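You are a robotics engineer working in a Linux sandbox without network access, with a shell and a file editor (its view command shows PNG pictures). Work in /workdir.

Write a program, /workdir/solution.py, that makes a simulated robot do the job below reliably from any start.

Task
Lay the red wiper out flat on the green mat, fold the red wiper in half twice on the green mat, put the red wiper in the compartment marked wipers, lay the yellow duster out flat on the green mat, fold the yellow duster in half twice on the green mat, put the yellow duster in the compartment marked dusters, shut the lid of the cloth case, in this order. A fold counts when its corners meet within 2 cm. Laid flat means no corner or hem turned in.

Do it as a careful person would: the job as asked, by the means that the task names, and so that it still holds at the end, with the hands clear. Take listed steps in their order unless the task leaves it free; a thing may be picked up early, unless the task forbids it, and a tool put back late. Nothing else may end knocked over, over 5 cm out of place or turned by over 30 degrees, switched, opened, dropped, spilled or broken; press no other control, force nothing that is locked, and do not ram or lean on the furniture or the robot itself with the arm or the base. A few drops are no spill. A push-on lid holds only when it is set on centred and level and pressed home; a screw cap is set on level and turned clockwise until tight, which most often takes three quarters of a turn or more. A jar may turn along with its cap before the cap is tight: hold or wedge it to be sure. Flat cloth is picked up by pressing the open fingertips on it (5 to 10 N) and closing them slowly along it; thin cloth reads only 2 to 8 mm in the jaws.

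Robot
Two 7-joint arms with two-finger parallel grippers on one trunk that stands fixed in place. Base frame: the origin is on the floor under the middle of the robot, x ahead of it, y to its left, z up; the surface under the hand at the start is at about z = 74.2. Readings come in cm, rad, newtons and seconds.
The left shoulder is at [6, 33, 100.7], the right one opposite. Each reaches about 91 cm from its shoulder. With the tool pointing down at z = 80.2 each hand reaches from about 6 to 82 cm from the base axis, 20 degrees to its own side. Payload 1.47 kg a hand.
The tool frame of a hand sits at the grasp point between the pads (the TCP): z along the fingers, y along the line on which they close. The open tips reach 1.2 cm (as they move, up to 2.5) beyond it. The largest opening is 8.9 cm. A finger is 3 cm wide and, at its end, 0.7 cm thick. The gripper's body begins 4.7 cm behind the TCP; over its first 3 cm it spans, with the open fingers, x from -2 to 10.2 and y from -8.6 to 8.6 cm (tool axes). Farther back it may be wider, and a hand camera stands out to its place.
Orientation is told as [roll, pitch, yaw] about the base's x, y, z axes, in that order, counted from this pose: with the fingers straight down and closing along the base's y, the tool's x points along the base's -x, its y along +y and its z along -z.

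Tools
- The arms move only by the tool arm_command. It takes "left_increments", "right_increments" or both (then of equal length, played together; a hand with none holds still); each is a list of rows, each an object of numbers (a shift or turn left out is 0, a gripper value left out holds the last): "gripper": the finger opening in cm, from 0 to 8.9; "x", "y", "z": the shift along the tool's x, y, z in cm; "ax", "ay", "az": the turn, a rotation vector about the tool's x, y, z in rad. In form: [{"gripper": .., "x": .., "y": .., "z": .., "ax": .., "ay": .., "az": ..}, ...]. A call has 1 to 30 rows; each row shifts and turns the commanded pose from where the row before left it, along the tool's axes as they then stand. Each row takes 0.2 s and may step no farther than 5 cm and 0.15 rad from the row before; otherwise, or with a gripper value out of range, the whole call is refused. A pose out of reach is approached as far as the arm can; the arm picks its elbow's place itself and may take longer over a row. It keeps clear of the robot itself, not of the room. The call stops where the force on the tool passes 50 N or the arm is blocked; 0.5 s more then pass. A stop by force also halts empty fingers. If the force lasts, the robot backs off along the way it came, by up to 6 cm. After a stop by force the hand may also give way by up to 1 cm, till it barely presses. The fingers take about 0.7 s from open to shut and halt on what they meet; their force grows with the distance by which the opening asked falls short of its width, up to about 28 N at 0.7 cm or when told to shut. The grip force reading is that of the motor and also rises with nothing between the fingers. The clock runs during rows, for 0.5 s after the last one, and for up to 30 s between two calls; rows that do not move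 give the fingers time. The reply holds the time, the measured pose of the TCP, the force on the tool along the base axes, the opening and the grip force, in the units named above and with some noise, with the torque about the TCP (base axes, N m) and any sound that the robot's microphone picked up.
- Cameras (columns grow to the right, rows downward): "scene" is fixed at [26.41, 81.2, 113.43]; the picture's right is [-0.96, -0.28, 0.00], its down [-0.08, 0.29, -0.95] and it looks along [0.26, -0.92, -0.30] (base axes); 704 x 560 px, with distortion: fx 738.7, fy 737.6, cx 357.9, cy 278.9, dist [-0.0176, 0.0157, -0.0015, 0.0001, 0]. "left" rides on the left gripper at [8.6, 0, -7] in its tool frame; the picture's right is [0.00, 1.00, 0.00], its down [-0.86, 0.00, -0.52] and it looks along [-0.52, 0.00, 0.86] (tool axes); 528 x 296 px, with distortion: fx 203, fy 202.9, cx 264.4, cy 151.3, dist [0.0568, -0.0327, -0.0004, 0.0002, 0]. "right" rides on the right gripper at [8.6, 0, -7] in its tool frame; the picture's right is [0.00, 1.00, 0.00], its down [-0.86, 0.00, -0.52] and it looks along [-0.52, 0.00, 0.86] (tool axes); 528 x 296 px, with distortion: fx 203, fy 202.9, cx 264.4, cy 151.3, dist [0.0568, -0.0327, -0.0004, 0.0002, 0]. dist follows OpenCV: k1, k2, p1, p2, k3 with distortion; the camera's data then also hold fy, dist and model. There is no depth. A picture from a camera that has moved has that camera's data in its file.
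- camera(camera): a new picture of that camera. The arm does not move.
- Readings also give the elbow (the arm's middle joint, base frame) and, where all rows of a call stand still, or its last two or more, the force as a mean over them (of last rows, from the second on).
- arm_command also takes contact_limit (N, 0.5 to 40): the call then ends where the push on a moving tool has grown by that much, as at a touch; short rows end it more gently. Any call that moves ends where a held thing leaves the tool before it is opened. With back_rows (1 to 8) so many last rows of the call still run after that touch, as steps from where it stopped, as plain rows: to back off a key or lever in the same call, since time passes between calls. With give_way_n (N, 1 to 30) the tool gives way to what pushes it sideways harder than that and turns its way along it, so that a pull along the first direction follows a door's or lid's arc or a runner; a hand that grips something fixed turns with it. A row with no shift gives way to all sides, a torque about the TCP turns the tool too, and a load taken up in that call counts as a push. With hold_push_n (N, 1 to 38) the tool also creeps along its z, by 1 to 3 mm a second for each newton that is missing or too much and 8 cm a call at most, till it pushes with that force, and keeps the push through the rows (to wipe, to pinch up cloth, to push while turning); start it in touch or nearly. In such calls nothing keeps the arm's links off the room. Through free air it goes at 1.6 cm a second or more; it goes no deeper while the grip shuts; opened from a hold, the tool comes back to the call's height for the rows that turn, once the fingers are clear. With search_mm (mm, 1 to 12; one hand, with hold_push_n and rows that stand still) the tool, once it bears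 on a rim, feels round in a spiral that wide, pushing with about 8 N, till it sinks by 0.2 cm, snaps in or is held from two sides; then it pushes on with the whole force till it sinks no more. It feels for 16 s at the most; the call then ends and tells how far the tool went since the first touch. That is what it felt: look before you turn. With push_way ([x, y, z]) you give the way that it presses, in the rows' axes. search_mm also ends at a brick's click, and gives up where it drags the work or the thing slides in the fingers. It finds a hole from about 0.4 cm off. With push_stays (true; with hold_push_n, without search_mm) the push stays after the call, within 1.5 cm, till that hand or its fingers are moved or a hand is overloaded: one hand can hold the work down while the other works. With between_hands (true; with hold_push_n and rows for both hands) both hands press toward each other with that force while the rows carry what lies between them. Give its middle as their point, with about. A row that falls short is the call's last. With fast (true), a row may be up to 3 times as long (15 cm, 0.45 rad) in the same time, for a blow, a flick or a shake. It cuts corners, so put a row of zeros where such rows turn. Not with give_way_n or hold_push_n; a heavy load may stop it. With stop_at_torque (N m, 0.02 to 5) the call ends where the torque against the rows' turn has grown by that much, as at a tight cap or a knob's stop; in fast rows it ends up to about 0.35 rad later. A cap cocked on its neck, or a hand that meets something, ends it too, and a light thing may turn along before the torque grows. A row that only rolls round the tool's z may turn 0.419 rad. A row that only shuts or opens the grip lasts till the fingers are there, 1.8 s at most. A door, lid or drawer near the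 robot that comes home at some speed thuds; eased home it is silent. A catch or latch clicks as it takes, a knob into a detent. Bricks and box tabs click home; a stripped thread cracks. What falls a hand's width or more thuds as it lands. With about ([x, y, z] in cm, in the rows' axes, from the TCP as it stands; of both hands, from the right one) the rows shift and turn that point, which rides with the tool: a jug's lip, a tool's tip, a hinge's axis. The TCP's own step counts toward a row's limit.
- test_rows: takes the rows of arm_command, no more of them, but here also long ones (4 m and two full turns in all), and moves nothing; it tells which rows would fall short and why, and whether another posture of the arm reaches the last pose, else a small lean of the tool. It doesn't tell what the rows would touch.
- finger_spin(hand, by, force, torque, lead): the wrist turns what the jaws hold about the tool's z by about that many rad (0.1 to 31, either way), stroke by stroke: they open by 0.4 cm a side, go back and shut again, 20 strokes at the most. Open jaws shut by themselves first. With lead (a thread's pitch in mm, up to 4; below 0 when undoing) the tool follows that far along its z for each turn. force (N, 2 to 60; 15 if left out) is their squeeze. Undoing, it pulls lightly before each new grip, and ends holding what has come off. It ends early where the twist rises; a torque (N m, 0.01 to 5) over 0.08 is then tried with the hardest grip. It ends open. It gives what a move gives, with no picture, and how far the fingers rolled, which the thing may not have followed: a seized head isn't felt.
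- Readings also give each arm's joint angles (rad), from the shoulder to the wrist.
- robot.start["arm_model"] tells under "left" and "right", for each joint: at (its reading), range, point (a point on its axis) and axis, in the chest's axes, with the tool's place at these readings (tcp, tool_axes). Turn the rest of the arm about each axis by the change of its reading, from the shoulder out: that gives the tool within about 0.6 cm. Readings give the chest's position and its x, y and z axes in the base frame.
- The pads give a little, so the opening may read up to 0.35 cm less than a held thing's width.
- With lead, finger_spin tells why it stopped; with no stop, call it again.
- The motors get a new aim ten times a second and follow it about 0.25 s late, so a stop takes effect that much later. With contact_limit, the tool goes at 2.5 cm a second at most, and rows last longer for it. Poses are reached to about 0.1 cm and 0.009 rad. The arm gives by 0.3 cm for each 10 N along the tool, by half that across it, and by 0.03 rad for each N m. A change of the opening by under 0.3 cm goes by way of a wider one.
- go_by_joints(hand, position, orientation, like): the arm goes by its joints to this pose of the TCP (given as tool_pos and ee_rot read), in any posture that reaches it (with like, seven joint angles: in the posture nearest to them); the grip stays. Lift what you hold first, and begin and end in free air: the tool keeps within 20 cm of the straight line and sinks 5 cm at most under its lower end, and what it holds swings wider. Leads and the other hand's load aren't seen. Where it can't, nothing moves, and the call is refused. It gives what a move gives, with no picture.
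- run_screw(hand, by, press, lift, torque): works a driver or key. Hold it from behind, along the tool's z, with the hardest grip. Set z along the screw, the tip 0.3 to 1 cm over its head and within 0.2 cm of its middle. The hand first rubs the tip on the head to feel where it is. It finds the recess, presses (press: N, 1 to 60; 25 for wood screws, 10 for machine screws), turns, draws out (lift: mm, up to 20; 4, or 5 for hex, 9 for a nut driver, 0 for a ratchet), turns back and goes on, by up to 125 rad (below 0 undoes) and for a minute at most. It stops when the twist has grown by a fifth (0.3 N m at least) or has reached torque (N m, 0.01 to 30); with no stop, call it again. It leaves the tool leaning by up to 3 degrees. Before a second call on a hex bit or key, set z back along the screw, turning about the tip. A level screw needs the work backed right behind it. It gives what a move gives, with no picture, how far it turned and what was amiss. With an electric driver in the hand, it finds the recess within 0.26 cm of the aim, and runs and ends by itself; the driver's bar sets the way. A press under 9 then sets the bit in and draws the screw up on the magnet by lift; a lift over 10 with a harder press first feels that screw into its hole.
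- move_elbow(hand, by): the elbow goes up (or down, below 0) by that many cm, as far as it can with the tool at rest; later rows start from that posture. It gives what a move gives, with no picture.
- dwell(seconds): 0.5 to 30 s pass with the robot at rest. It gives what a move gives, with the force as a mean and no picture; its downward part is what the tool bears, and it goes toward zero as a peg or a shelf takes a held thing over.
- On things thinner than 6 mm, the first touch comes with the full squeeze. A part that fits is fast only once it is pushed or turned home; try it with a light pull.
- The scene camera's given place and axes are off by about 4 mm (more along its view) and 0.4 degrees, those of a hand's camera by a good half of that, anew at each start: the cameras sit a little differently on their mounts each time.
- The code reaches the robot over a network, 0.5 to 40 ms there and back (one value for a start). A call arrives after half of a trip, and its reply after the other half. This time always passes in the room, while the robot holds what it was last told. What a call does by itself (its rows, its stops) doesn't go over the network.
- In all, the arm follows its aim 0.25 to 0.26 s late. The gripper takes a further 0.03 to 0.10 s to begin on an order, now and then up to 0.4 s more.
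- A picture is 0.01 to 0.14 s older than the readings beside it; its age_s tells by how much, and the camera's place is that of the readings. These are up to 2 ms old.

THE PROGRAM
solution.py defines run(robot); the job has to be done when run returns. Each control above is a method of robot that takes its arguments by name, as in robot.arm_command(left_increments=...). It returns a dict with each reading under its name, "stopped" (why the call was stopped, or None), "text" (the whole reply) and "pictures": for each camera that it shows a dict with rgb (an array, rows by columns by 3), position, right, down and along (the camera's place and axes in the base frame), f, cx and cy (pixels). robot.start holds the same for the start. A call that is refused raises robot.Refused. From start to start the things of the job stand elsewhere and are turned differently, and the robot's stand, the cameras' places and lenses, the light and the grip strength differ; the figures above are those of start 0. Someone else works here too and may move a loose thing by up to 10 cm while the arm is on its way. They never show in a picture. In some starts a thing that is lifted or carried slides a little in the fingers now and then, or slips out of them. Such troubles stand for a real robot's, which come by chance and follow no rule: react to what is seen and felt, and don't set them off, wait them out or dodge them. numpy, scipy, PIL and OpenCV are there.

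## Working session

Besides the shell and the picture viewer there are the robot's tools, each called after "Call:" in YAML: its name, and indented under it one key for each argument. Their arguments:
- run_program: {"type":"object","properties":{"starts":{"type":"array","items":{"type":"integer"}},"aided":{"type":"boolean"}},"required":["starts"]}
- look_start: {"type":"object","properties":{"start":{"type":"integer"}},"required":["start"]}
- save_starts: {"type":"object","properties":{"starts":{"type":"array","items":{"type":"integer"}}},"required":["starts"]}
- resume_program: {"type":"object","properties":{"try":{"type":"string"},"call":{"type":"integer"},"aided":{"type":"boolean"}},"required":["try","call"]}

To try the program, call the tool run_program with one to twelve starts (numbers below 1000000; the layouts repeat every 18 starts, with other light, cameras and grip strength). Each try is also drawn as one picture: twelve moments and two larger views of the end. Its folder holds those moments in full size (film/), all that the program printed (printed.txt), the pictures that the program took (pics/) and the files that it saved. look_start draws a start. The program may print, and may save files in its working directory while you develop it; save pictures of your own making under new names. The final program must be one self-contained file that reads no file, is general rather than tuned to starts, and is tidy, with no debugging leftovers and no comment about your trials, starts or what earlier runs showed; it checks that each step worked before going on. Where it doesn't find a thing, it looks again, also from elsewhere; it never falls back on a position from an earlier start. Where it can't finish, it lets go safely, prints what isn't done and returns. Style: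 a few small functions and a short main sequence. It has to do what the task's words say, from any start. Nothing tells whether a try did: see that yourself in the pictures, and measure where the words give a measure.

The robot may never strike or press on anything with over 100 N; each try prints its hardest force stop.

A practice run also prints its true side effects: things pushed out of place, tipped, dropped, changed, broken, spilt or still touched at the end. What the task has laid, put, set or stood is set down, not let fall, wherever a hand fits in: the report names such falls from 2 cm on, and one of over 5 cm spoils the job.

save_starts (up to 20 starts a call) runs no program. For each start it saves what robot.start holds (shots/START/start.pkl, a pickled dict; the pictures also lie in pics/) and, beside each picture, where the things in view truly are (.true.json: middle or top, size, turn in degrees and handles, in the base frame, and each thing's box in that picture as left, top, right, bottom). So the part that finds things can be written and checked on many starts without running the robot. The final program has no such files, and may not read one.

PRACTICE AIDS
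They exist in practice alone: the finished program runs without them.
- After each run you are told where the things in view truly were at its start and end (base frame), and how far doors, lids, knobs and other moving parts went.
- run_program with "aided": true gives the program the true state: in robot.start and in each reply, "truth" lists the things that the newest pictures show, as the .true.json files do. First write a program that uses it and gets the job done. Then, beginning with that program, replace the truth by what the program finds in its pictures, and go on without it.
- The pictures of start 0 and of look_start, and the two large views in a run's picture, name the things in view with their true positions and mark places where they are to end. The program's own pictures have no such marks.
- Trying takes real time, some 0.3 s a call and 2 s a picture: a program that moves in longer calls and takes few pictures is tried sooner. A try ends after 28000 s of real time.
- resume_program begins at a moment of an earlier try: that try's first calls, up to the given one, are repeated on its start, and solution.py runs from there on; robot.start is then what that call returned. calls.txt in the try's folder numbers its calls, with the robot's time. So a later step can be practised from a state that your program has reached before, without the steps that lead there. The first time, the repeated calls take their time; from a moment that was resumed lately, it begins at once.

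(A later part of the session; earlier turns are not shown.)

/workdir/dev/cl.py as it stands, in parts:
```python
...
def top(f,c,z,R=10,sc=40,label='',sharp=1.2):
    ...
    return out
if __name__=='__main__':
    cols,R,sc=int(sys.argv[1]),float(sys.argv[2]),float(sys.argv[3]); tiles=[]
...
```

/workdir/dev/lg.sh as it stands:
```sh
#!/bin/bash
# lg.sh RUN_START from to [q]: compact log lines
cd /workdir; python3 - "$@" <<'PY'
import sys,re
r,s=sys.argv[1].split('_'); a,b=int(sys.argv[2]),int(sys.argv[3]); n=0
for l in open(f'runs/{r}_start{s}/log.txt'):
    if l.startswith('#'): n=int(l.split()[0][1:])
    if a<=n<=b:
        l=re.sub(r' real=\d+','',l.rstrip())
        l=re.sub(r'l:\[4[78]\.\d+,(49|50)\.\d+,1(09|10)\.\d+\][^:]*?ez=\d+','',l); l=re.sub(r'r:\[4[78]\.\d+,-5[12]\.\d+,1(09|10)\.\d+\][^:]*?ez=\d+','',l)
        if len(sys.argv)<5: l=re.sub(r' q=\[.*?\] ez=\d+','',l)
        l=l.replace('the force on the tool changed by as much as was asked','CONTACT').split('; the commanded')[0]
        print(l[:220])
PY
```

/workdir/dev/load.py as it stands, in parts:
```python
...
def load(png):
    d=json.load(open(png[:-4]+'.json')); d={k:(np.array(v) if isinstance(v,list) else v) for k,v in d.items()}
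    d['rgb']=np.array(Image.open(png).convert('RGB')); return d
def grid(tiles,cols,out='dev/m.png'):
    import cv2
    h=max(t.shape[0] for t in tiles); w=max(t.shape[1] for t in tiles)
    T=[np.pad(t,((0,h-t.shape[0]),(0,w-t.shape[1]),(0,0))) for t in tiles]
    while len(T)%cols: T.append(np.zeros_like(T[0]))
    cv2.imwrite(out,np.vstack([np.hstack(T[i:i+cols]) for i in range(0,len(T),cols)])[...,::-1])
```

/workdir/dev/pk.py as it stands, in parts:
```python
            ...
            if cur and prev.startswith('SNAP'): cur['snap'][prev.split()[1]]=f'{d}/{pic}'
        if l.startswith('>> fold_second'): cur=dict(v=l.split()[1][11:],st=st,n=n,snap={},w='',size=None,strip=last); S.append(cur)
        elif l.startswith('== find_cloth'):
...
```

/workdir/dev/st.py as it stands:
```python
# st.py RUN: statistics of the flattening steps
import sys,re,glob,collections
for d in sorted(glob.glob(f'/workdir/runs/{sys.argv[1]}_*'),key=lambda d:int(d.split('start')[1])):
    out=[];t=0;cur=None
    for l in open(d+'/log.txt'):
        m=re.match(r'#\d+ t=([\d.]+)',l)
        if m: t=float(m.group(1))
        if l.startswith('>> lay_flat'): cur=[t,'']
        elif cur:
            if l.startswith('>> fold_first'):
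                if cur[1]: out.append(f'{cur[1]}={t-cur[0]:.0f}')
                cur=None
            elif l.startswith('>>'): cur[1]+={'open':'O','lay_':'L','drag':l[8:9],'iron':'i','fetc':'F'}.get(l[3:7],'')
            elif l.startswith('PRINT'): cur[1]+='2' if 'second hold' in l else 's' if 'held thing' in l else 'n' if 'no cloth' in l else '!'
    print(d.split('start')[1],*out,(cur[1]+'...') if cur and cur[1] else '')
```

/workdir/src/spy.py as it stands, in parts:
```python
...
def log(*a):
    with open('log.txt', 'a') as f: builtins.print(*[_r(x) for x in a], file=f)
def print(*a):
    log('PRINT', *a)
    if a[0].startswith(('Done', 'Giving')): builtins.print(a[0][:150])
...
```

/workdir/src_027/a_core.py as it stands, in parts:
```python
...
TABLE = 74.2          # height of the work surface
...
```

```bash
cd /workdir && cat > dev/ev.py <<'EOF'
# ev.py RUN : one line per fold cycle
import re,sys,glob
for d in sorted(glob.glob(f'/workdir/runs/{sys.argv[1]}_start*'),key=lambda d:int(d.split('start')[1])):
    L=open(d+'/log.txt').read().split('\n'); out=None; n=t=0; var=''; sk=''
    for l in L:
        m=re.match(r'#(\d+) t=([\d.]+)',l)
        if m: n,t=m.group(1),float(m.group(2))
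        if l.startswith('VARIANT'): var=''.join(v for k,v in re.findall(r"'(\w+)': '?([\w.]+)",l) if k!='tilt').replace('after','A').replace('with','W')
        if l.startswith('>> fold_first'): out=[d.split('start')[1],f'#{n} t{t:.0f}',var,'sk'+sk]
        m=re.match(r'== find_cloth area=(\d+).*mid=(\[.*?\]).*size=\[(.*?)\].*skew=(\S+)',l)
        if m: sk=m.group(4)
        if out is None: continue
        if l.startswith('>> fold_second'): out.append('|2')
        if l.startswith('>> stow'): out.append('|S')
        if l.startswith(('LOWER','JAWS','TAKE','TILT')): out.append(l[0]+l.split(' ',1)[1].replace(', ','/').replace(' ',':').strip('[]'))
        if m: out.append(f"[{' '.join(f'{float(x):.1f}' for x in m.group(3).split(','))}]")
        if l.startswith(('FAILED','PRINT the','CRASH')): out.append(l[:45]); print(*out); out=None
        elif l.startswith(('>> put_away','>> shut_lid','>> lay_flat')): print(*out); out=None
    if out: print(*out)
EOF
python3 dev/ev.py 028; python3 dev/st.py 028 | cut -c1-200
```

```text
0 #180 t396 A1.50 sk-1.36 [14.9 14.9 30.7 30.1] |2 L1.98:0.24 J0.33/0.46 [15.5 16.4 15.3 15.1] T0.2 T0.36/0.39 [15.6 15.8 15.2 15.1] T0.3 T0.42/0.4 [15.3 16.4 15.0 15.1]
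0 #394 t872 W1.01 sk-1.45 [15.0 14.9 30.4 30.1] |2 L1.5:0.25 J0.21/0.72 [15.4 15.6 15.4 15.0] T0.12 T0.36/0.42 [15.4 16.2 15.2 15.2] T0.2 |S [15.1 16.0 15.1 15.2] T0.36/0.48 [13.9 16.5 15.2 15.6]
1 #148 t332 W1.01 sk0.39 [14.4 15.0 30.1 30.0] |2 L1.43:0.23 J0.13/0.66 [15.3 15.4 14.3 14.8] T0.2 T0.27/0.65 [15.1 15.9 14.6 14.8] T0.3 T0.3/0.43 [15.3 15.0 14.4 14.8]
1 #296 t638 A1.00 sk2.03 [14.9 14.4 29.9 29.8] |2 L1.7:0.8 J0.18/0.32 [15.0 12.6 14.8 16.4] FAILED the packet's corners do not meet
2 #177 t391 A1.00 sk1.80 [14.6 14.7 30.4 29.8] |2 L1.55:0.34 FAILED a hand has no cloth
2 #438 t999 A1.51 sk1.56 [14.8 14.4 29.6 30.0] |2 L2.1:0.29 J0.2/0.62 [15.0 15.1 14.9 14.9] T0.3 |S [14.9 15.0 14.8 14.8] T0.43/0.45 [14.5 15.3 15.3 15.4]
3 #162 t364 A1.51 sk-2.15 [14.6 14.8 29.9 30.1] |2 FAILED a hand has no cloth
3 #221 t502 W1.00 sk-0.08 [14.7 15.0 29.8 29.9] |2 L1.7:0.29 J0.26/0.44 [15.5 15.9 14.8 14.9] T0.3 T0.37/0.36 [15.4 16.1 14.8 14.8] T0.12 T0.38/0.22 [15.5 14.5 14.3 15.8]
3 #490 t1082 A1.01 sk1.05 [14.4 14.4 29.7 29.8] |2 FAILED a hand has no cloth
4 #241 t541 W1.00 sk1.40 [14.5 14.6 29.5 29.2] |2 L2.0:0.39 J0.76/0.47 [15.2 15.2 14.7 14.5] T0.12 T0.24/0.39 [15.1 15.4 14.5 14.3] T0.2 T0.45/0.41 [14.9 15.2 14.8 14.4]
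7 #152 t340 A1.01 sk-0.17 [14.8 14.6 29.9 29.6] |2 FAILED a hand has no cloth
7 #206 t467 A1.50 sk1.13 [14.8 14.6 29.6 29.8] |2 L1.8:0.38 J0.27/0.63 [15.4 14.8 15.1 14.2] T0.12 T0.4/0.64 [15.6 15.2 14.9 14.7] T0.2 T0.39/0.55 [15.3 15.2 14.9 14.7]
7 #395 t871 W1.01 sk-0.20 [14.7 14.8 30.0 29.7] |2 L1.6:0.34 J0.19/0.39 [15.4 15.1 15.0 14.9] T0.3 |S [15.4 15.1 15.0 15.0] T0.45/0.48 [15.2 15.0 14.7 14.7]
8 #98 t221 A1.51 sk0.77 [14.7 14.7 30.1 29.6] |2 L1.75:0.32 J0.24/0.66 [14.9 15.0 15.5 14.6] T0.2 T0.36/0.51 [15.1 14.9 15.6 14.7] T0.3 T0.51/0.36 [15.0 15.2 15.6 14.5]
8 #417 t939 W1.00 sk-0.67 [14.5 14.7 29.9 30.1] |2 L2.05:0.45 J0.21/0.67 [14.9 15.9 15.0 14.8] T0.12 |S [14.7 15.9 15.0 14.8] T0.34/0.4 [14.5 15.6 15.3 14.8]
9 #169 t375 W1.00 sk1.85 [15.0 14.4 30.3 30.1] |2 L1.7:0.3 J0.2/0.74 [15.8 16.4 14.8 14.8] T0.2 T0.38/0.46 [15.3 16.9 14.9 14.5] FAILED the packet's corners do not meet
9 #464 t1013 A1.01 sk-0.30 [14.8 14.7 30.0 29.6] |2 L1.55:0.29 J0.21/0.61 [15.6 16.0 14.8 14.7] T0.3 |S [15.7 16.0 14.9 14.8] T0.62/0.61 [15.3 16.3 14.8 14.6]
10 #82 t187 A1.01 sk-0.20 [14.8 14.6 30.2 29.7] |2 L1.5:0.29 J0.34/0.48 [15.4 15.4 15.1 14.8] T0.3 T0.44/0.49 [15.4 15.5 15.1 14.8] T0.12 T0.48/0.45 [15.7 15.2 15.0 14.3]
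10 #246 t544 A1.50 sk0.46 [14.6 14.8 30.2 29.6] |2 L1.8:0.2 J0.2/0.0 FAILED a hand has no cloth
10 #374 t826 W1.01 sk-1.29 [14.8 14.3 29.9 29.5] |2 L1.8:0.28 J0.19/0.69 [14.8 16.2 15.1 14.8] T0.2 T0.41/0.42 [14.8 16.4 15.5 15.2] T0.3 |S [14.7 16.2 15.4 15.1] T0.37/0.3 [14.5 16.6 15.6 15.4] FAILED the packet's corners do not meet
13 #123 t282 A1.50 sk0.89 [14.8 14.8 30.2 29.7] |2 L1.55:0.37 J0.24/0.62 [15.2 15.4 14.6 16.1] T0.3 T0.42/0.48 [15.2 15.4 15.0 15.5] T0.12 T0.29/0.6 [15.0 15.5 15.0 15.7]
13 #308 t669 W1.01 sk0.61 [14.8 14.7 30.6 29.9] |2 L1.5:0.3 J0.15/0.8 [15.8 15.6 15.2 15.2] T0.2 T0.33/0.48 [15.3 15.6 15.1 15.2] T0.3 T0.42/0.49 [15.2 16.7 15.4 14.7] FAILED the packet's corners do not meet
15 #95 t215 A1.00 sk0.23 [14.6 14.8 30.4 30.1] |2 L2.1:0.17 J0.15/0.26 [17.5 16.1 15.5 18.5] FAILED the packet's corners do not meet
15 #209 t446 A1.51 sk-2.01 [15.0 14.9 30.4 29.8] |2 L1.5:0.39 FAILED a hand has no cloth
15 #281 t607 W1.00 sk-0.70 [14.9 14.8 30.3 29.8] |2 L1.83:0.32 J0.21/0.36 [15.6 16.1 15.2 15.6] T0.12 T0.54/0.52 [15.7 15.9 15.3 15.4] T0.2 T0.4/0.42 [15.7 15.5 15.2 15.5]
0 OLLxxsLxxLxxx=310 OLO2OLLxxx=255 
1 O2OLOLxLxyx=266 OLLxx=130 OLnOnOLLsO2O...
2 OLOLLxyiLxyyLx=335 OLLsLOLOLOLOLLxyxy=503 
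3 O2OLOLLxxyxxy=297 Lx=58 O2OLO2OLOLOLLxyx=412 
4 O2OLOsOLOnOLLxyxyxyx=481 O2OLLxyxyxyxyiLxiLxi...
7 OLO2OLOLLxi=283 Lx=58 OLxLxiLxi=217 
8 O2OLLx=153 OLOLOLOsOLOLLLxyxyx=504 
9 O2OsOLOLLxyxyxy=312 OLLxxxiLxyiLxxxiLxiLxxx=497 
10 OLLx=113 OLsLxyx=145 OLLxyxyx=180 
13 O2OLOLLx=214 OLO2OLLx=203 OLO...
14 
15 O2OLLx=155 OLLx!=120 Lx=56 OsnL!L!LOL...
```

```bash
cd /workdir && grep -v "^#" runs/028_start14/log.txt | cut -c1-150 | head -30; dev/lg.sh 028_14 8 26 | cut -c1-220; cat dev/pk.py dev/load.py
```

```text
== find_mat [53.6, 1.2]
== fit_case [64.62, -42.64, 1.26] [[64.4, -42.8, 76.2], 72.0]
== fit_case [64.56, -42.5, 1.26] [[64.4, -42.8, 76.2], 72.0]
>> carry_case
PRINT move_case: the case has not come up with the hand; trying again
== fit_case None [[64.7, -42.9, 76.2], 72.0]
== fit_case None [[64.7, -42.9, 76.2], 72.0]
== fit_case None [[64.7, -42.9, 76.2], 72.0]
== fit_case None [[64.7, -42.9, 76.2], 72.0]
== fit_case None [[64.7, -42.9, 76.2], 72.0]
== fit_case None [[64.7, -42.9, 76.2], 72.0]
== fit_case None [[64.7, -42.9, 76.2], 72.0]
PRINT move_case: the open case is not to be seen; trying again
== fit_case None [[64.7, -42.9, 76.2], 72.0]
== fit_case None [[64.7, -42.9, 76.2], 72.0]
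== fit_case None [[64.7, -42.9, 76.2], 72.0]
== fit_case None [[64.7, -42.9, 76.2], 72.0]
== fit_case None [[64.7, -42.9, 76.2], 72.0]
== fit_case None [[64.7, -42.9, 76.2], 72.0]
== fit_case None [[64.7, -42.9, 76.2], 72.0]
PRINT move_case: the open case is not to be seen; trying again
== fit_case None [[64.7, -42.9, 76.2], 72.0]
== fit_case None [[64.7, -42.9, 76.2], 72.0]
== fit_case None [[64.7, -42.9, 76.2], 72.0]
== fit_case None [[64.7, -42.9, 76.2], 72.0]
== fit_case None [[64.7, -42.9, 76.2], 72.0]
== fit_case None [[64.7, -42.9, 76.2], 72.0]
== fit_case None [[64.7, -42.9, 76.2], 72.0]
CRASH Traceback (most recent call last):
  File "solution.py", line 1257, in run
#8 pic pics/011_right.png [58.05, -35.15, 118.78, 3.14, 0.35, 0.0] 8.89
== find_mat [53.6, 1.2]
== fit_case [64.62, -42.64, 1.26] [[64.4, -42.8, 76.2], 72.0]
#9 t=21.3   r:[63.07,-42.33,114.53] f=[0.2,-0.1,-0.6] w=8.89
#10 pic pics/013_right.png [63.07, -42.33, 114.53, 3.14, 0.35, 0.0] 8.89
== fit_case [64.56, -42.5, 1.26] [[64.4, -42.8, 76.2], 72.0]
>> carry_case
#11 t=26.5   r:[65.18,-40.68,84.6] f=[-0.9,-0.4,-1.2] w=2.76
#12 pic pics/016_right.png [65.18, -40.68, 84.6, 1.26, 0.0, 0.0] 2.76
#13 t=29.8  r:[65.15,-40.64,78.5] f=[0.2,-0.1,-0.9] w=2.76
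#14 t=30.7  r:[65.14,-40.61,78.64] f=[-1.1,-0.1,1.6] w=0.27
#15 t=31.7  r:[65.26,-40.66,80.96] f=[-0.8,-0.4,-0.1] w=0.27
PRINT move_case: the case has not come up with the hand; trying again
#16 t=32.8  r:[65.26,-40.6,80.74] f=[-0.1,0.0,0.2] w=0.01 stopped in row 1 (right hand): CONTACT
#17 t=33.7   r:[65.27,-40.6,80.73] f=[-0.1,-0.6,-0.9] w=2.47
#18 t=35.8   r:[65.31,-40.61,108.27] f=[-0.4,0.8,-0.4] w=2.47
#19 t=39.3  
#20 t=41.0   r:[62.76,-42.69,114.64] f=[-0.7,-0.4,0.1] w=2.47
#21 t=42.1  r:[62.74,-42.79,114.67] f=[0.5,0.2,0.5] w=8.86
#22 pic pics/028_right.png [62.74, -42.79, 114.67, 3.14, 0.35, -0.0] 8.86
== fit_case None [[64.7, -42.9, 76.2], 72.0]
#23 t=45.5   r:[58.72,-4.72,114.9] f=[-0.1,0.0,-0.6] w=8.86
#24 pic pics/031_right.png [58.72, -4.72, 114.9, 3.14, 0.35, -0.0] 8.86
== fit_case None [[64.7, -42.9, 76.2], 72.0]
#25 t=48.6   r:[58.29,-35.14,114.24] f=[-0.3,-0.2,0.2] w=8.86
#26 pic pics/033_right.png [58.29, -35.14, 114.24, 3.14, 0.35, -0.0] 8.86
== fit_case None [[64.7, -42.9, 76.2], 72.0]
# pk.py RUN [variants] : table + top views of the packets by fold-2 variant ; pk.py RUN V snaps -> wrist snaps
import sys,glob; A=sys.argv[1:]
exec(open('/workdir/dev/cl.py').read().split("if __name__")[0])
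S=[]
for d in sorted(glob.glob(f'/workdir/runs/{A[0]}_*'),key=lambda d:int(d.split('start')[1])):
    cur=None; st=d.split('start')[1]; prev=''
    for l in open(d+'/log.txt'):
        m=re.match(r'#(\d+) pic (\S+)',l)
        if m:
            n,pic=m.groups()
            if cur and prev.startswith('SNAP'): cur['snap'][prev.split()[1]]=f'{d}/{pic}'
        if l.startswith('>> fold_second'): cur=dict(v=l.split()[1][11:],st=st,n=n,snap={},w='',size=None,strip=last); S.append(cur)
        elif l.startswith('== find_cloth'):
            last=re.search(r'size=(\[.*\])',l).group(1)
            if cur and cur['size'] is None and 'down' in cur:
                cur['size']=eval(last); cur['pic']=f'{d}/{pic}'; cur['c']=eval(re.search(r'mid=(\[.*?\])',l).group(1)); cur['area']=re.search(r'area=(\d+)',l).group(1); cur=None
        elif cur and l.startswith('== find_hems'): cur['bared']=eval(l[13:])[1]
        elif cur and l.startswith('>> fold_down'): cur['down']=1; cur['w']=ws
        elif cur and l.startswith('FAILED'): cur['fail']=l[7:100].strip(); cur=None
        if 'w=' in l and l.count('w=')==2: ws=re.findall(r'w=([\d.]+)',l)
        prev=l
S.sort(key=lambda s:s['v']); tiles=[]
for s in S:
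    if len(A)>1 and s['v'] not in A[1]: continue
    if len(A)<3: print(s['v'],s['st'],s['n'],'bared',s.get('bared'),*s['w'],s.get('area'),s['size'],s.get('fail',''))
    if len(A)>2:
        for k in A[2]:
            if k in s['snap']:
                im=cv2.resize(np.uint8(load(s['snap'][k])['rgb'])[130:296,30:498],None,fx=1.0,fy=1.0); cv2.putText(im,f"{s['v']} {s['st']}#{s['n']} {k}",(5,15),0,.5,(255,255,255)); tiles.append(im)
            else: tiles.append(np.zeros((166,468,3),np.uint8))
    elif s['size']: tiles.append(top(s['pic'],s['c'],TABLE+.6,10,12,f"{s['v']} {s['st']}#{s['n']}"))
grid(tiles,len(A[2]) if len(A)>2 else 8,'/workdir/dev/m.png')
import json, glob, numpy as np
from PIL import Image
def load(png):
    d=json.load(open(png[:-4]+'.json')); d={k:(np.array(v) if isinstance(v,list) else v) for k,v in d.items()}
    d['rgb']=np.array(Image.open(png).convert('RGB')); return d
def grid(tiles,cols,out='dev/m.png'):
    import cv2
    h=max(t.shape[0] for t in tiles); w=max(t.shape[1] for t in tiles)
    T=[np.pad(t,((0,h-t.shape[0]),(0,w-t.shape[1]),(0,0))) for t in tiles]
    while len(T)%cols: T.append(np.zeros_like(T[0]))
    cv2.imwrite(out,np.vstack([np.hstack(T[i:i+cols]) for i in range(0,len(T),cols)])[...,::-1])
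```

```bash
cd /workdir && cat dev/cl.py | head -30; cat > dev/cy.py <<'EOF'
# cy.py RUN what [filter...] : pictures per fold cycle. what: P (packet top views), C (close-ups of the tips), or snap letters
import sys,glob; A=sys.argv[1:]
exec(open('/workdir/dev/cl.py').read().split("if __name__")[0])
def cycles(run):
    S=[]
    for d in sorted(glob.glob(f'/workdir/runs/{run}_*'),key=lambda d:int(d.split('start')[1])):
        cur=None; st=d.split('start')[1]; prev=''; var=''; n=0; close=None; mount=np.zeros(6)
        for l in open(d+'/log.txt'):
            m=re.match(r'#(\d+) ',l)
            if m: n=m.group(1)
            m=re.match(r'#(\d+) pic (\S+)',l)
            if m:
                pic=f'{d}/{m.group(2)}'
                if cur and prev.startswith('SNAP'): cur['snap'].setdefault(prev.split()[1],[]).append(pic)
                if cur and close is not None: cur['C'].append((pic,)+close); close=None
                if cur and 'fs' in cur and not cur['snap'] and not cur['P']: cur['H'].append(pic)
            if l.startswith('VARIANT'): var=''.join(v for k,v in re.findall(r"'(\w+)': '?([\w.]+)",l) if k!='tilt').replace('after','A').replace('with','W')
            if l.startswith('>> fold_first'): cur=dict(v=var,st=st,n=n,id=f'{st}#{n}',snap={},P=[],C=[],H=[],strip=None); S.append(cur)
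            elif l.startswith(('>> lay_flat','FAILED','PRINT the')): cur=None
            elif cur is None: pass
            elif l.startswith('>> fold_second'): cur['fs']=1
            elif l.startswith('CLOSE'): close=(eval(re.search(r'\[.*\]',l).group(0)),float(l.split()[-1]))
            elif l.startswith('== find_cloth'):
                e=(pic,eval(re.search(r'mid=(\[.*?\])',l).group(1)),' '.join(f'{x:.1f}' for x in eval(re.search(r'size=(\[.*\])',l).group(1))))
                if 'fs' in cur: cur['P'].append(e)
                else: cur['strip']=e
            prev=l
    return S
if __name__=='__main__':
    S=[s for s in cycles(A[0]) if len(A)<3 or any(f==s['id'] or f==s['st'] or (not f[0].isdigit() and s['v'].startswith(f)) for f in A[2:])]; T=[]; w=A[1]
    if w[0]=='P':
        for s in S: T+=[top(p,c,TABLE+.6,9.5,14,f"{s['id']} {s['v']} {z}",1.6) for i,(p,c,z) in enumerate(s['P']) if str(i) in w or w=='P']
        grid(T,6,'/workdir/dev/m.png')
    elif w[0]=='C':
        for s in S: T+=[top(p,c,z,4,30,f"{s['id']} {s['v']} {i}",2.0) for i,(p,c,z) in enumerate(s['C']) if str(i) in w or w=='C']
        grid(T,6,'/workdir/dev/m.png')
    else:
        for s in S:
            for k in w:
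                p=(s['H'][-1:] if k=='H' else s['snap'].get(k,[]))[:1]
                im=np.uint8(load(p[0])['rgb'])[130:296,134:394].copy() if p else np.zeros((166,260,3),np.uint8)
                im=cv2.resize(im,None,fx=1.25,fy=1.25); cv2.putText(im,f"{s['id']} {s['v']} {k}",(5,15),0,.5,(255,255,255)); T.append(im)
        grid(T,len(w)*max(1,5//len(w)),'/workdir/dev/m.png')
EOF
python3 dev/cy.py 028 P0
```

```text
# cl.py COLS R SC spec...   spec = run_start:sel  sel = comma list of indices into find_cloth results, or step name (first find_cloth(s) after step), 'all'
import sys,re
sys.path.insert(0,'/workdir/dev'); exec(open('/workdir/dev/load.py').read()); exec(open('/workdir/src/a_core.py').read())
def top(f,c,z,R=10,sc=40,label='',sharp=1.2):
    v=View(load(f)); s=np.arange(R,-R,-1/sc)
    P=np.dstack([c[0]+s[:,None]+0*s[None],c[1]+s[None]+0*s[:,None],np.full((len(s),len(s)),z)])
    im=np.dstack([v.sample(v.camera['rgb'][...,i],P) for i in range(3)])
    g=im.mean(-1,keepdims=True); im=im+sharp*(g-cv2.GaussianBlur(g,(0,0),sc*.4)[...,None])
    im=np.uint8(np.clip(im,0,255)).copy()
    for k in range(0,int(2*R),2): cv2.line(im,(int(k*sc),0),(int(k*sc),6),(255,255,255));cv2.line(im,(0,int(k*sc)),(6,int(k*sc)),(255,255,255))
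    cv2.putText(im,label,(10,22),0,.5,(255,255,255))
    return im
def finds(run):
    out=[];step=''
    for l in open(f'/workdir/runs/{run}/log.txt'):
        m=re.match(r'#(\d+) pic (\S+)',l)
        if m: n,pic=m.groups()
        if l.startswith('>>'): step=l.split()[1]
        if l.startswith('== find_cloth'):
            m=re.search(r'mid=\[(.*?), (.*?)\].*flaw=(.*)',l); out.append((step,n,f'/workdir/runs/{run}/{pic}',(float(m.group(1)),float(m.group(2))),m.group(3)))
    return out
if __name__=='__main__':
    cols,R,sc=int(sys.argv[1]),float(sys.argv[2]),float(sys.argv[3]); tiles=[]
    for spec in sys.argv[4:]:
        run,sel=spec.split(':'); run=run.replace('_','_start'); F=finds(run)
        for k in sel.split(','):
            L=F if k=='all' else [F[int(k)]] if re.match(r'-?\d+$',k) else F[slice(*[int(x) if x else None for x in k.split('~')])] if '~' in k else [f for f in F if f[0]==k]
            for step,n,pic,c,flaw in L: tiles.append(top(pic,c,TABLE+(0.6 if R<13 else .3),R,sc,f'{run} #{n} {step} {flaw}'))
    grid(tiles,cols,'/workdir/dev/m.png')
```

View /workdir/dev/m.png

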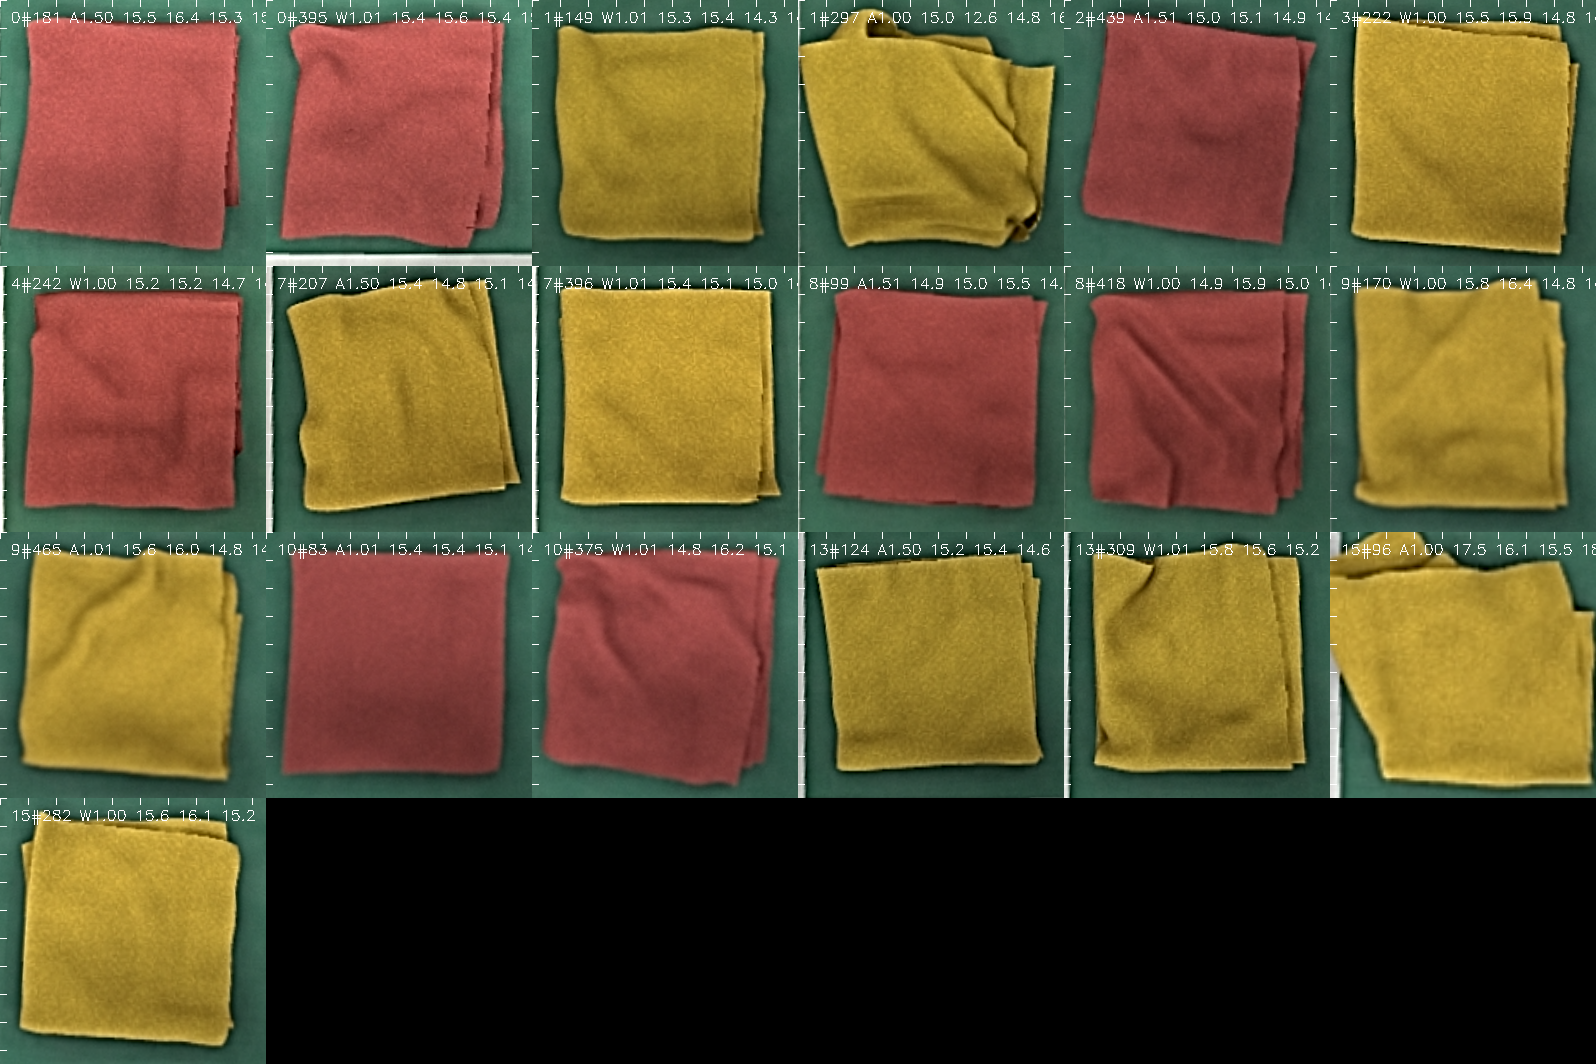

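```bash
cd /workdir && python3 dev/cy.py 028 C0
```

```text
(no output)
```

View /workdir/dev/m.png

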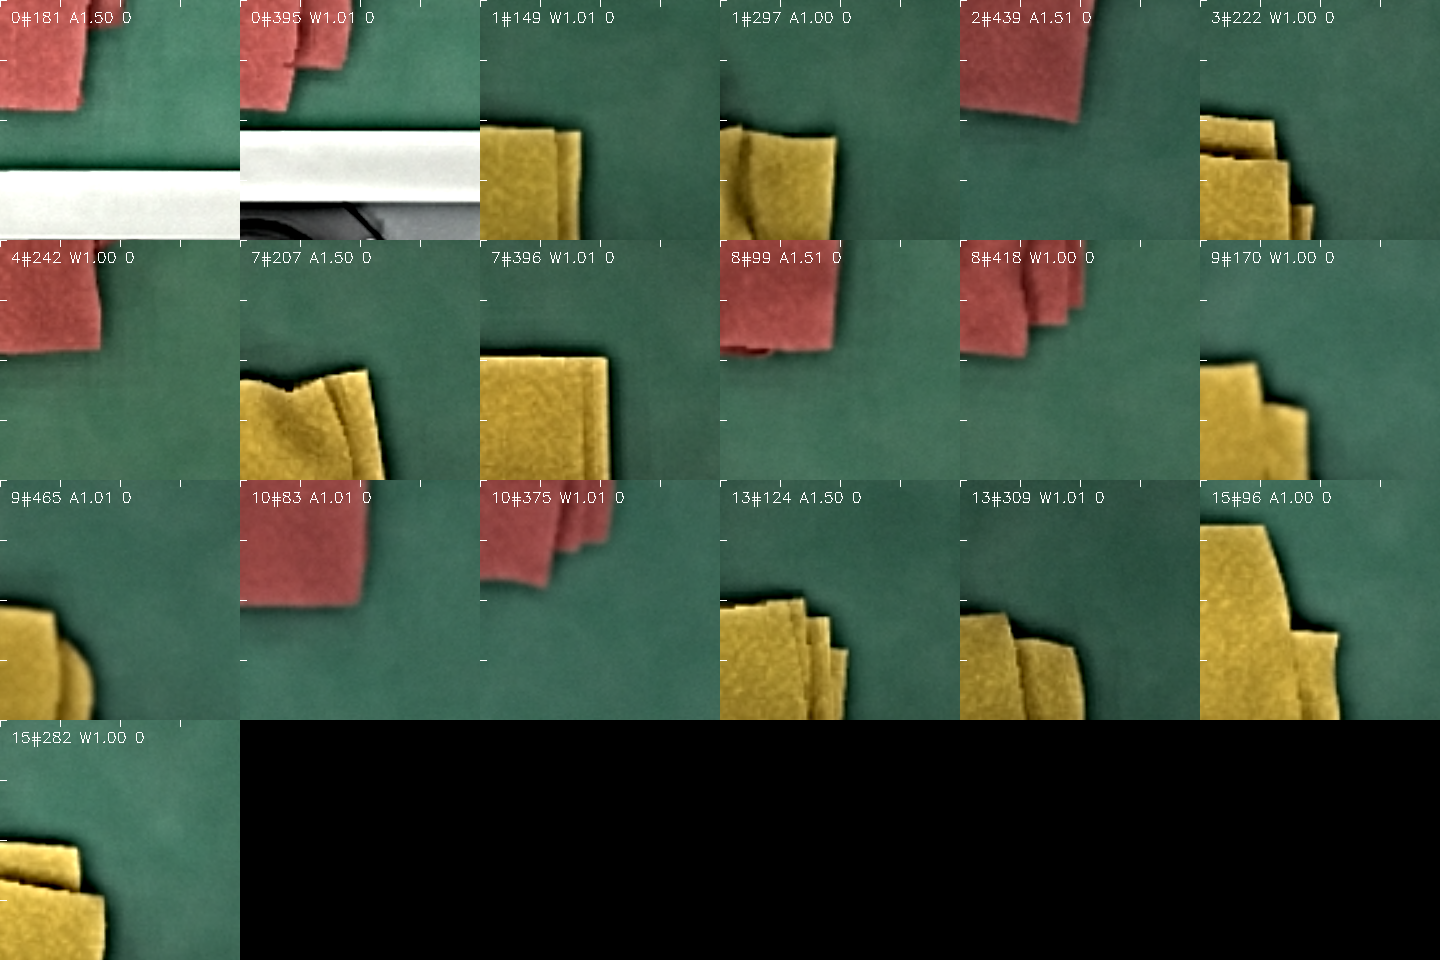

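```bash
cd /workdir; python3 dev/cy.py 028 Habdm '0#181' '9#170' '10#375' '8#418' '3#222'
```

```text
(no output)
```

View /workdir/dev/m.png

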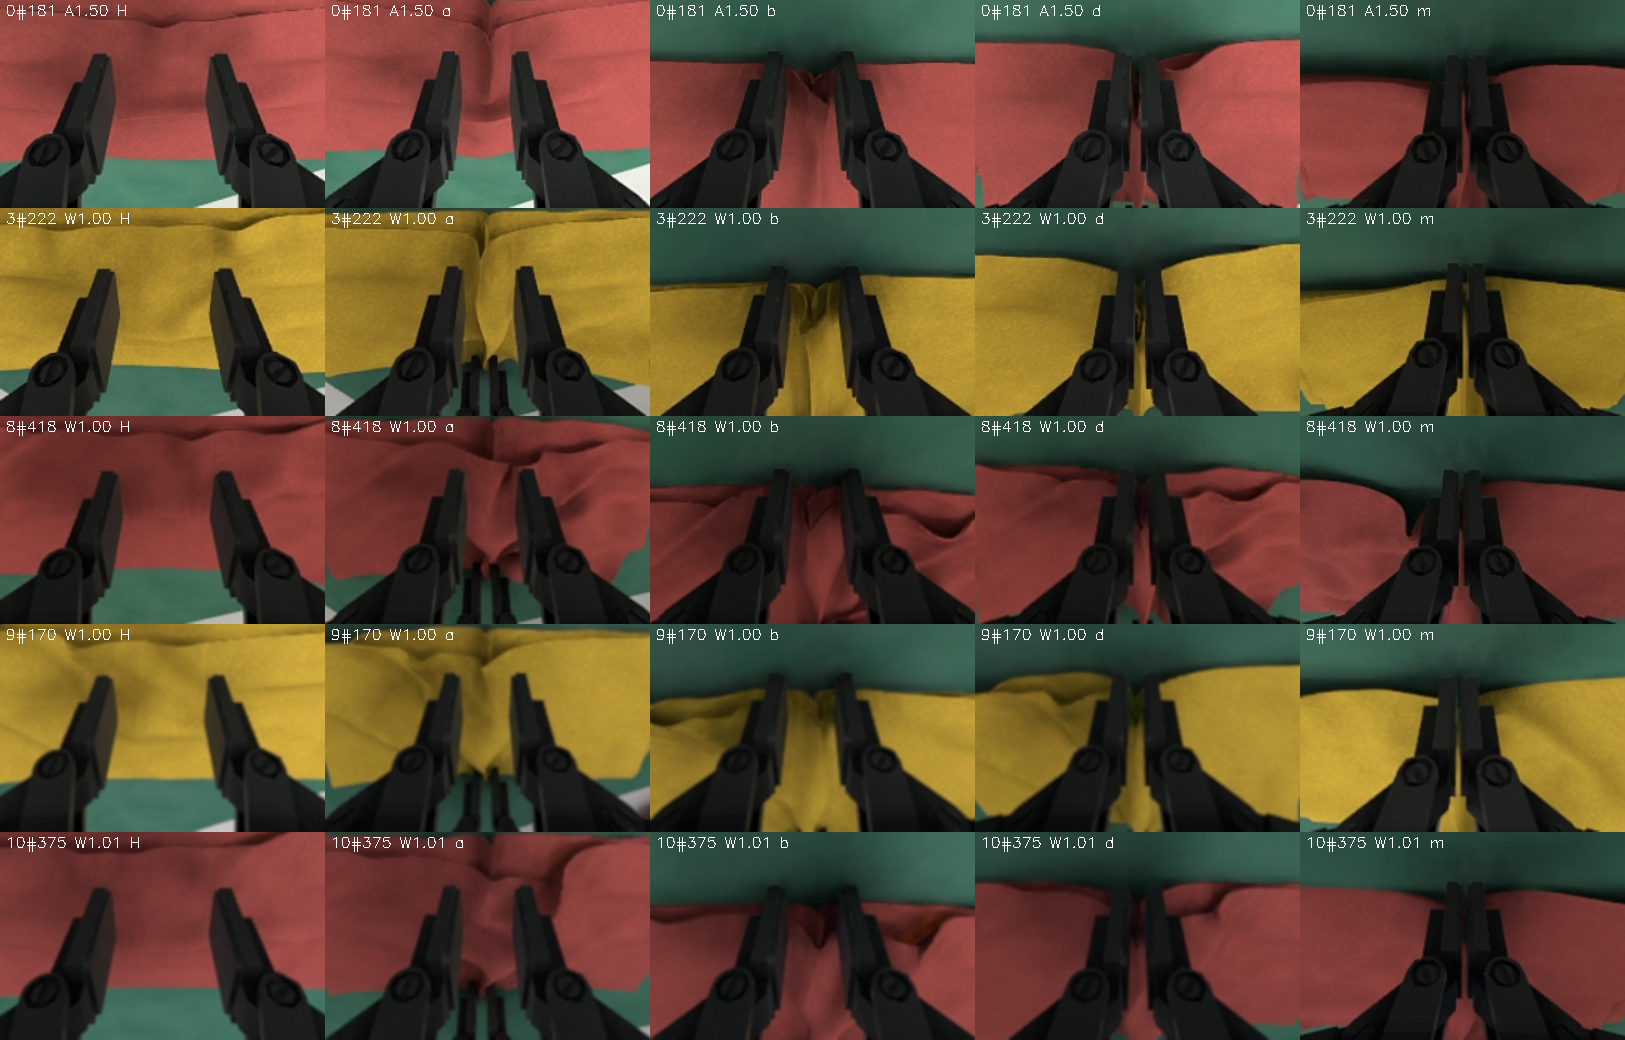

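```bash
cd /workdir && cat > dev/t.py <<'EOF'
import sys; sys.argv=['x']
exec(open('/workdir/dev/cy.py').read().split("\nif __name__=='__main__':\n    S=")[0])
T=[]
for s in cycles('028'):
    if 'a' in s['snap']:
        im=np.uint8(load(s['snap']['a'][0])['rgb'])[85:275,104:424].copy()
        g=im.astype(float); g=g+1.5*(g.mean(-1,keepdims=True)-cv2.GaussianBlur(g.mean(-1),(0,0),6)[...,None]); im=np.uint8(np.clip(g,0,255)).copy()
        cv2.putText(im,f"{s['id']} {s['v']} {s['P'][0][2][:9] if s['P'] else ''}",(5,15),0,.5,(255,255,255)); T.append(im)
grid(T,5,'/workdir/dev/m.png')
EOF
python3 dev/t.py
```

```text
(no output)
```

View /workdir/dev/m.png

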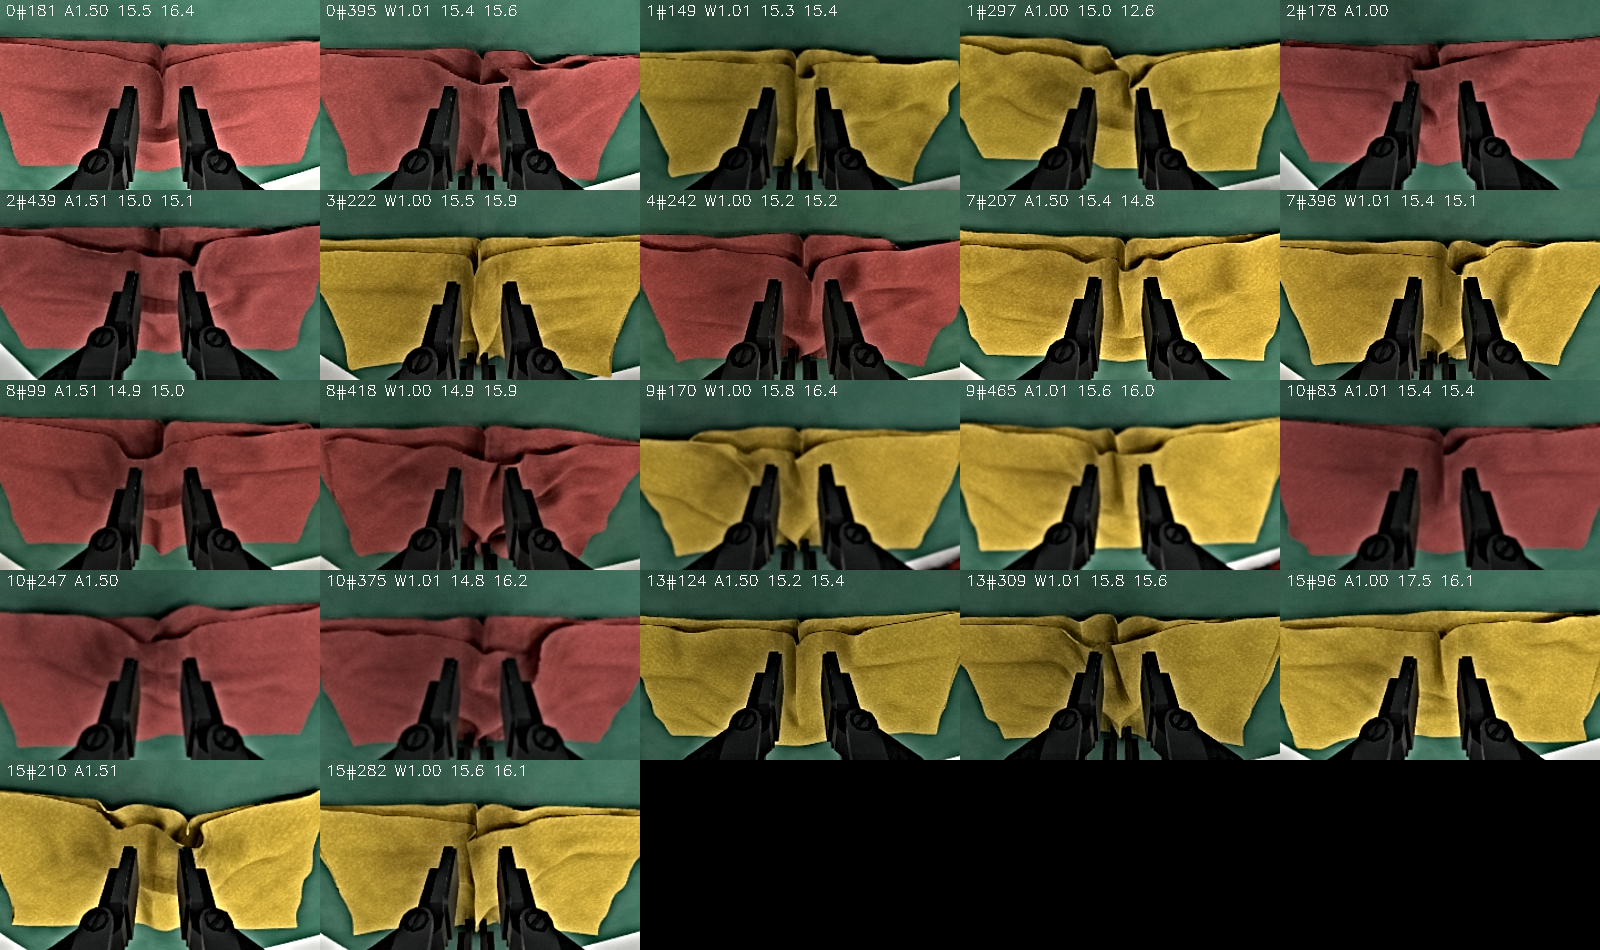

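```bash
cd /workdir && cat > dev/t.py <<'EOF'
import sys; A=sys.argv[1:]; sys.argv=['x']
exec(open('/workdir/dev/cl.py').read().split("if __name__")[0])
T=[]
for spec in A:
    run,rng=spec.split(':'); a,b=map(int,rng.split('~')); d='/workdir/runs/'+run.replace('_','_start'); step=''
    for l in open(d+'/log.txt'):
        if l.startswith('>>'): step=l.split()[1][:8]
        m=re.match(r'#(\d+) pic (\S+)',l)
        if m and a<=int(m.group(1))<=b and step in('open_up','lay_out','lay_flat'): T.append(top(d+'/'+m.group(2),(50,-2),TABLE+.3,30,3.3,f'{run[4:]} #{m.group(1)} {step}',1.5))
grid(T,8,'/workdir/dev/m.png')
EOF
python3 dev/t.py 028_8:175~370 028_3:290~460 028_2:200~400
```

```text
(no output)
```

View /workdir/dev/m.png

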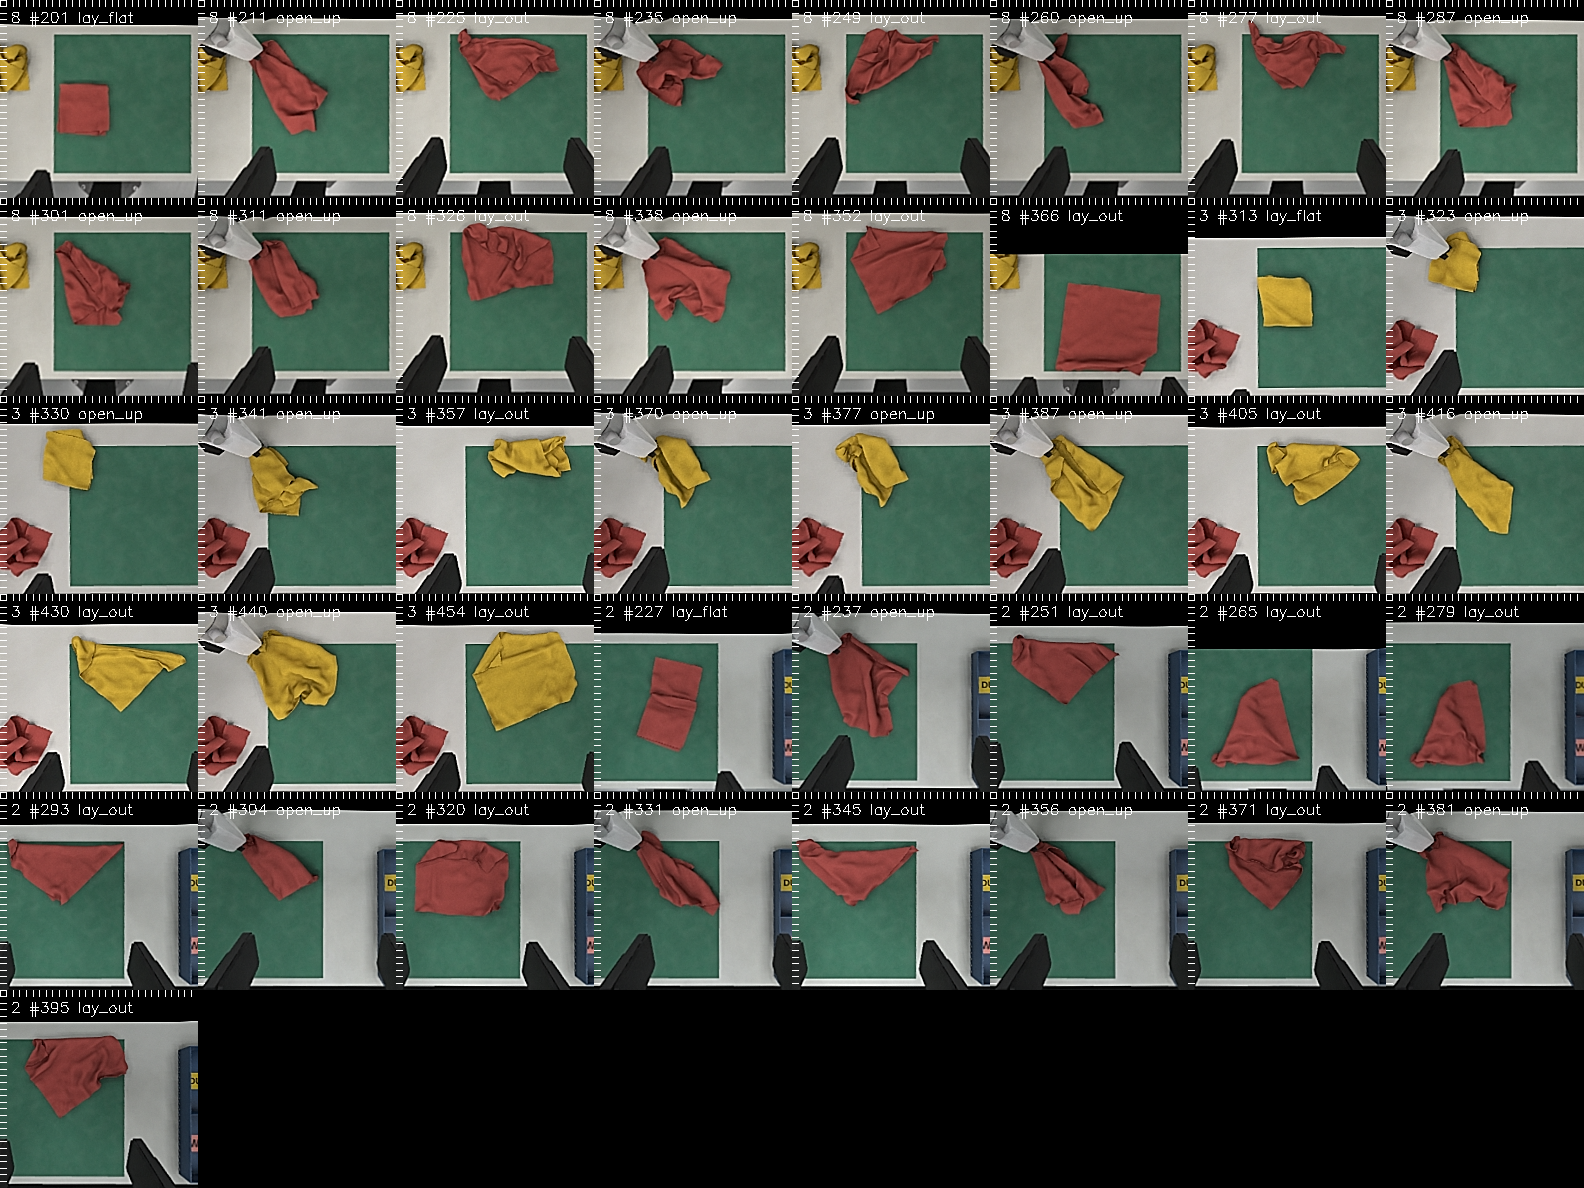

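```bash
cd /workdir && cat > dev/t.py <<'EOF'
import sys; sys.argv=['x']
exec(open('/workdir/dev/cy.py').read().split("\nif __name__=='__main__':\n    S=")[0])
T=[]
for s in cycles('028'):
    if 'm' in s['snap'] and s['v'][:4] in('W1.0','A1.5'):
        ims=[]
        for k,r in(('l',(110,230)),('m',(150,270))):
            im=np.uint8(load(s['snap'][k][0])['rgb'])[r[0]:r[1],164:364].copy()
            g=im.astype(float); g=g+1.5*(g.mean(-1,keepdims=True)-cv2.GaussianBlur(g.mean(-1),(0,0),6)[...,None]); ims.append(np.uint8(np.clip(g,0,255)))
        im=cv2.resize(np.vstack(ims),None,fx=1.3,fy=1.3)
        cv2.putText(im,f"{s['id']} {s['v']}",(5,15),0,.5,(255,255,255)); T.append(im)
grid(T,6,'/workdir/dev/m.png')
EOF
python3 dev/t.py
```

```text
(no output)
```

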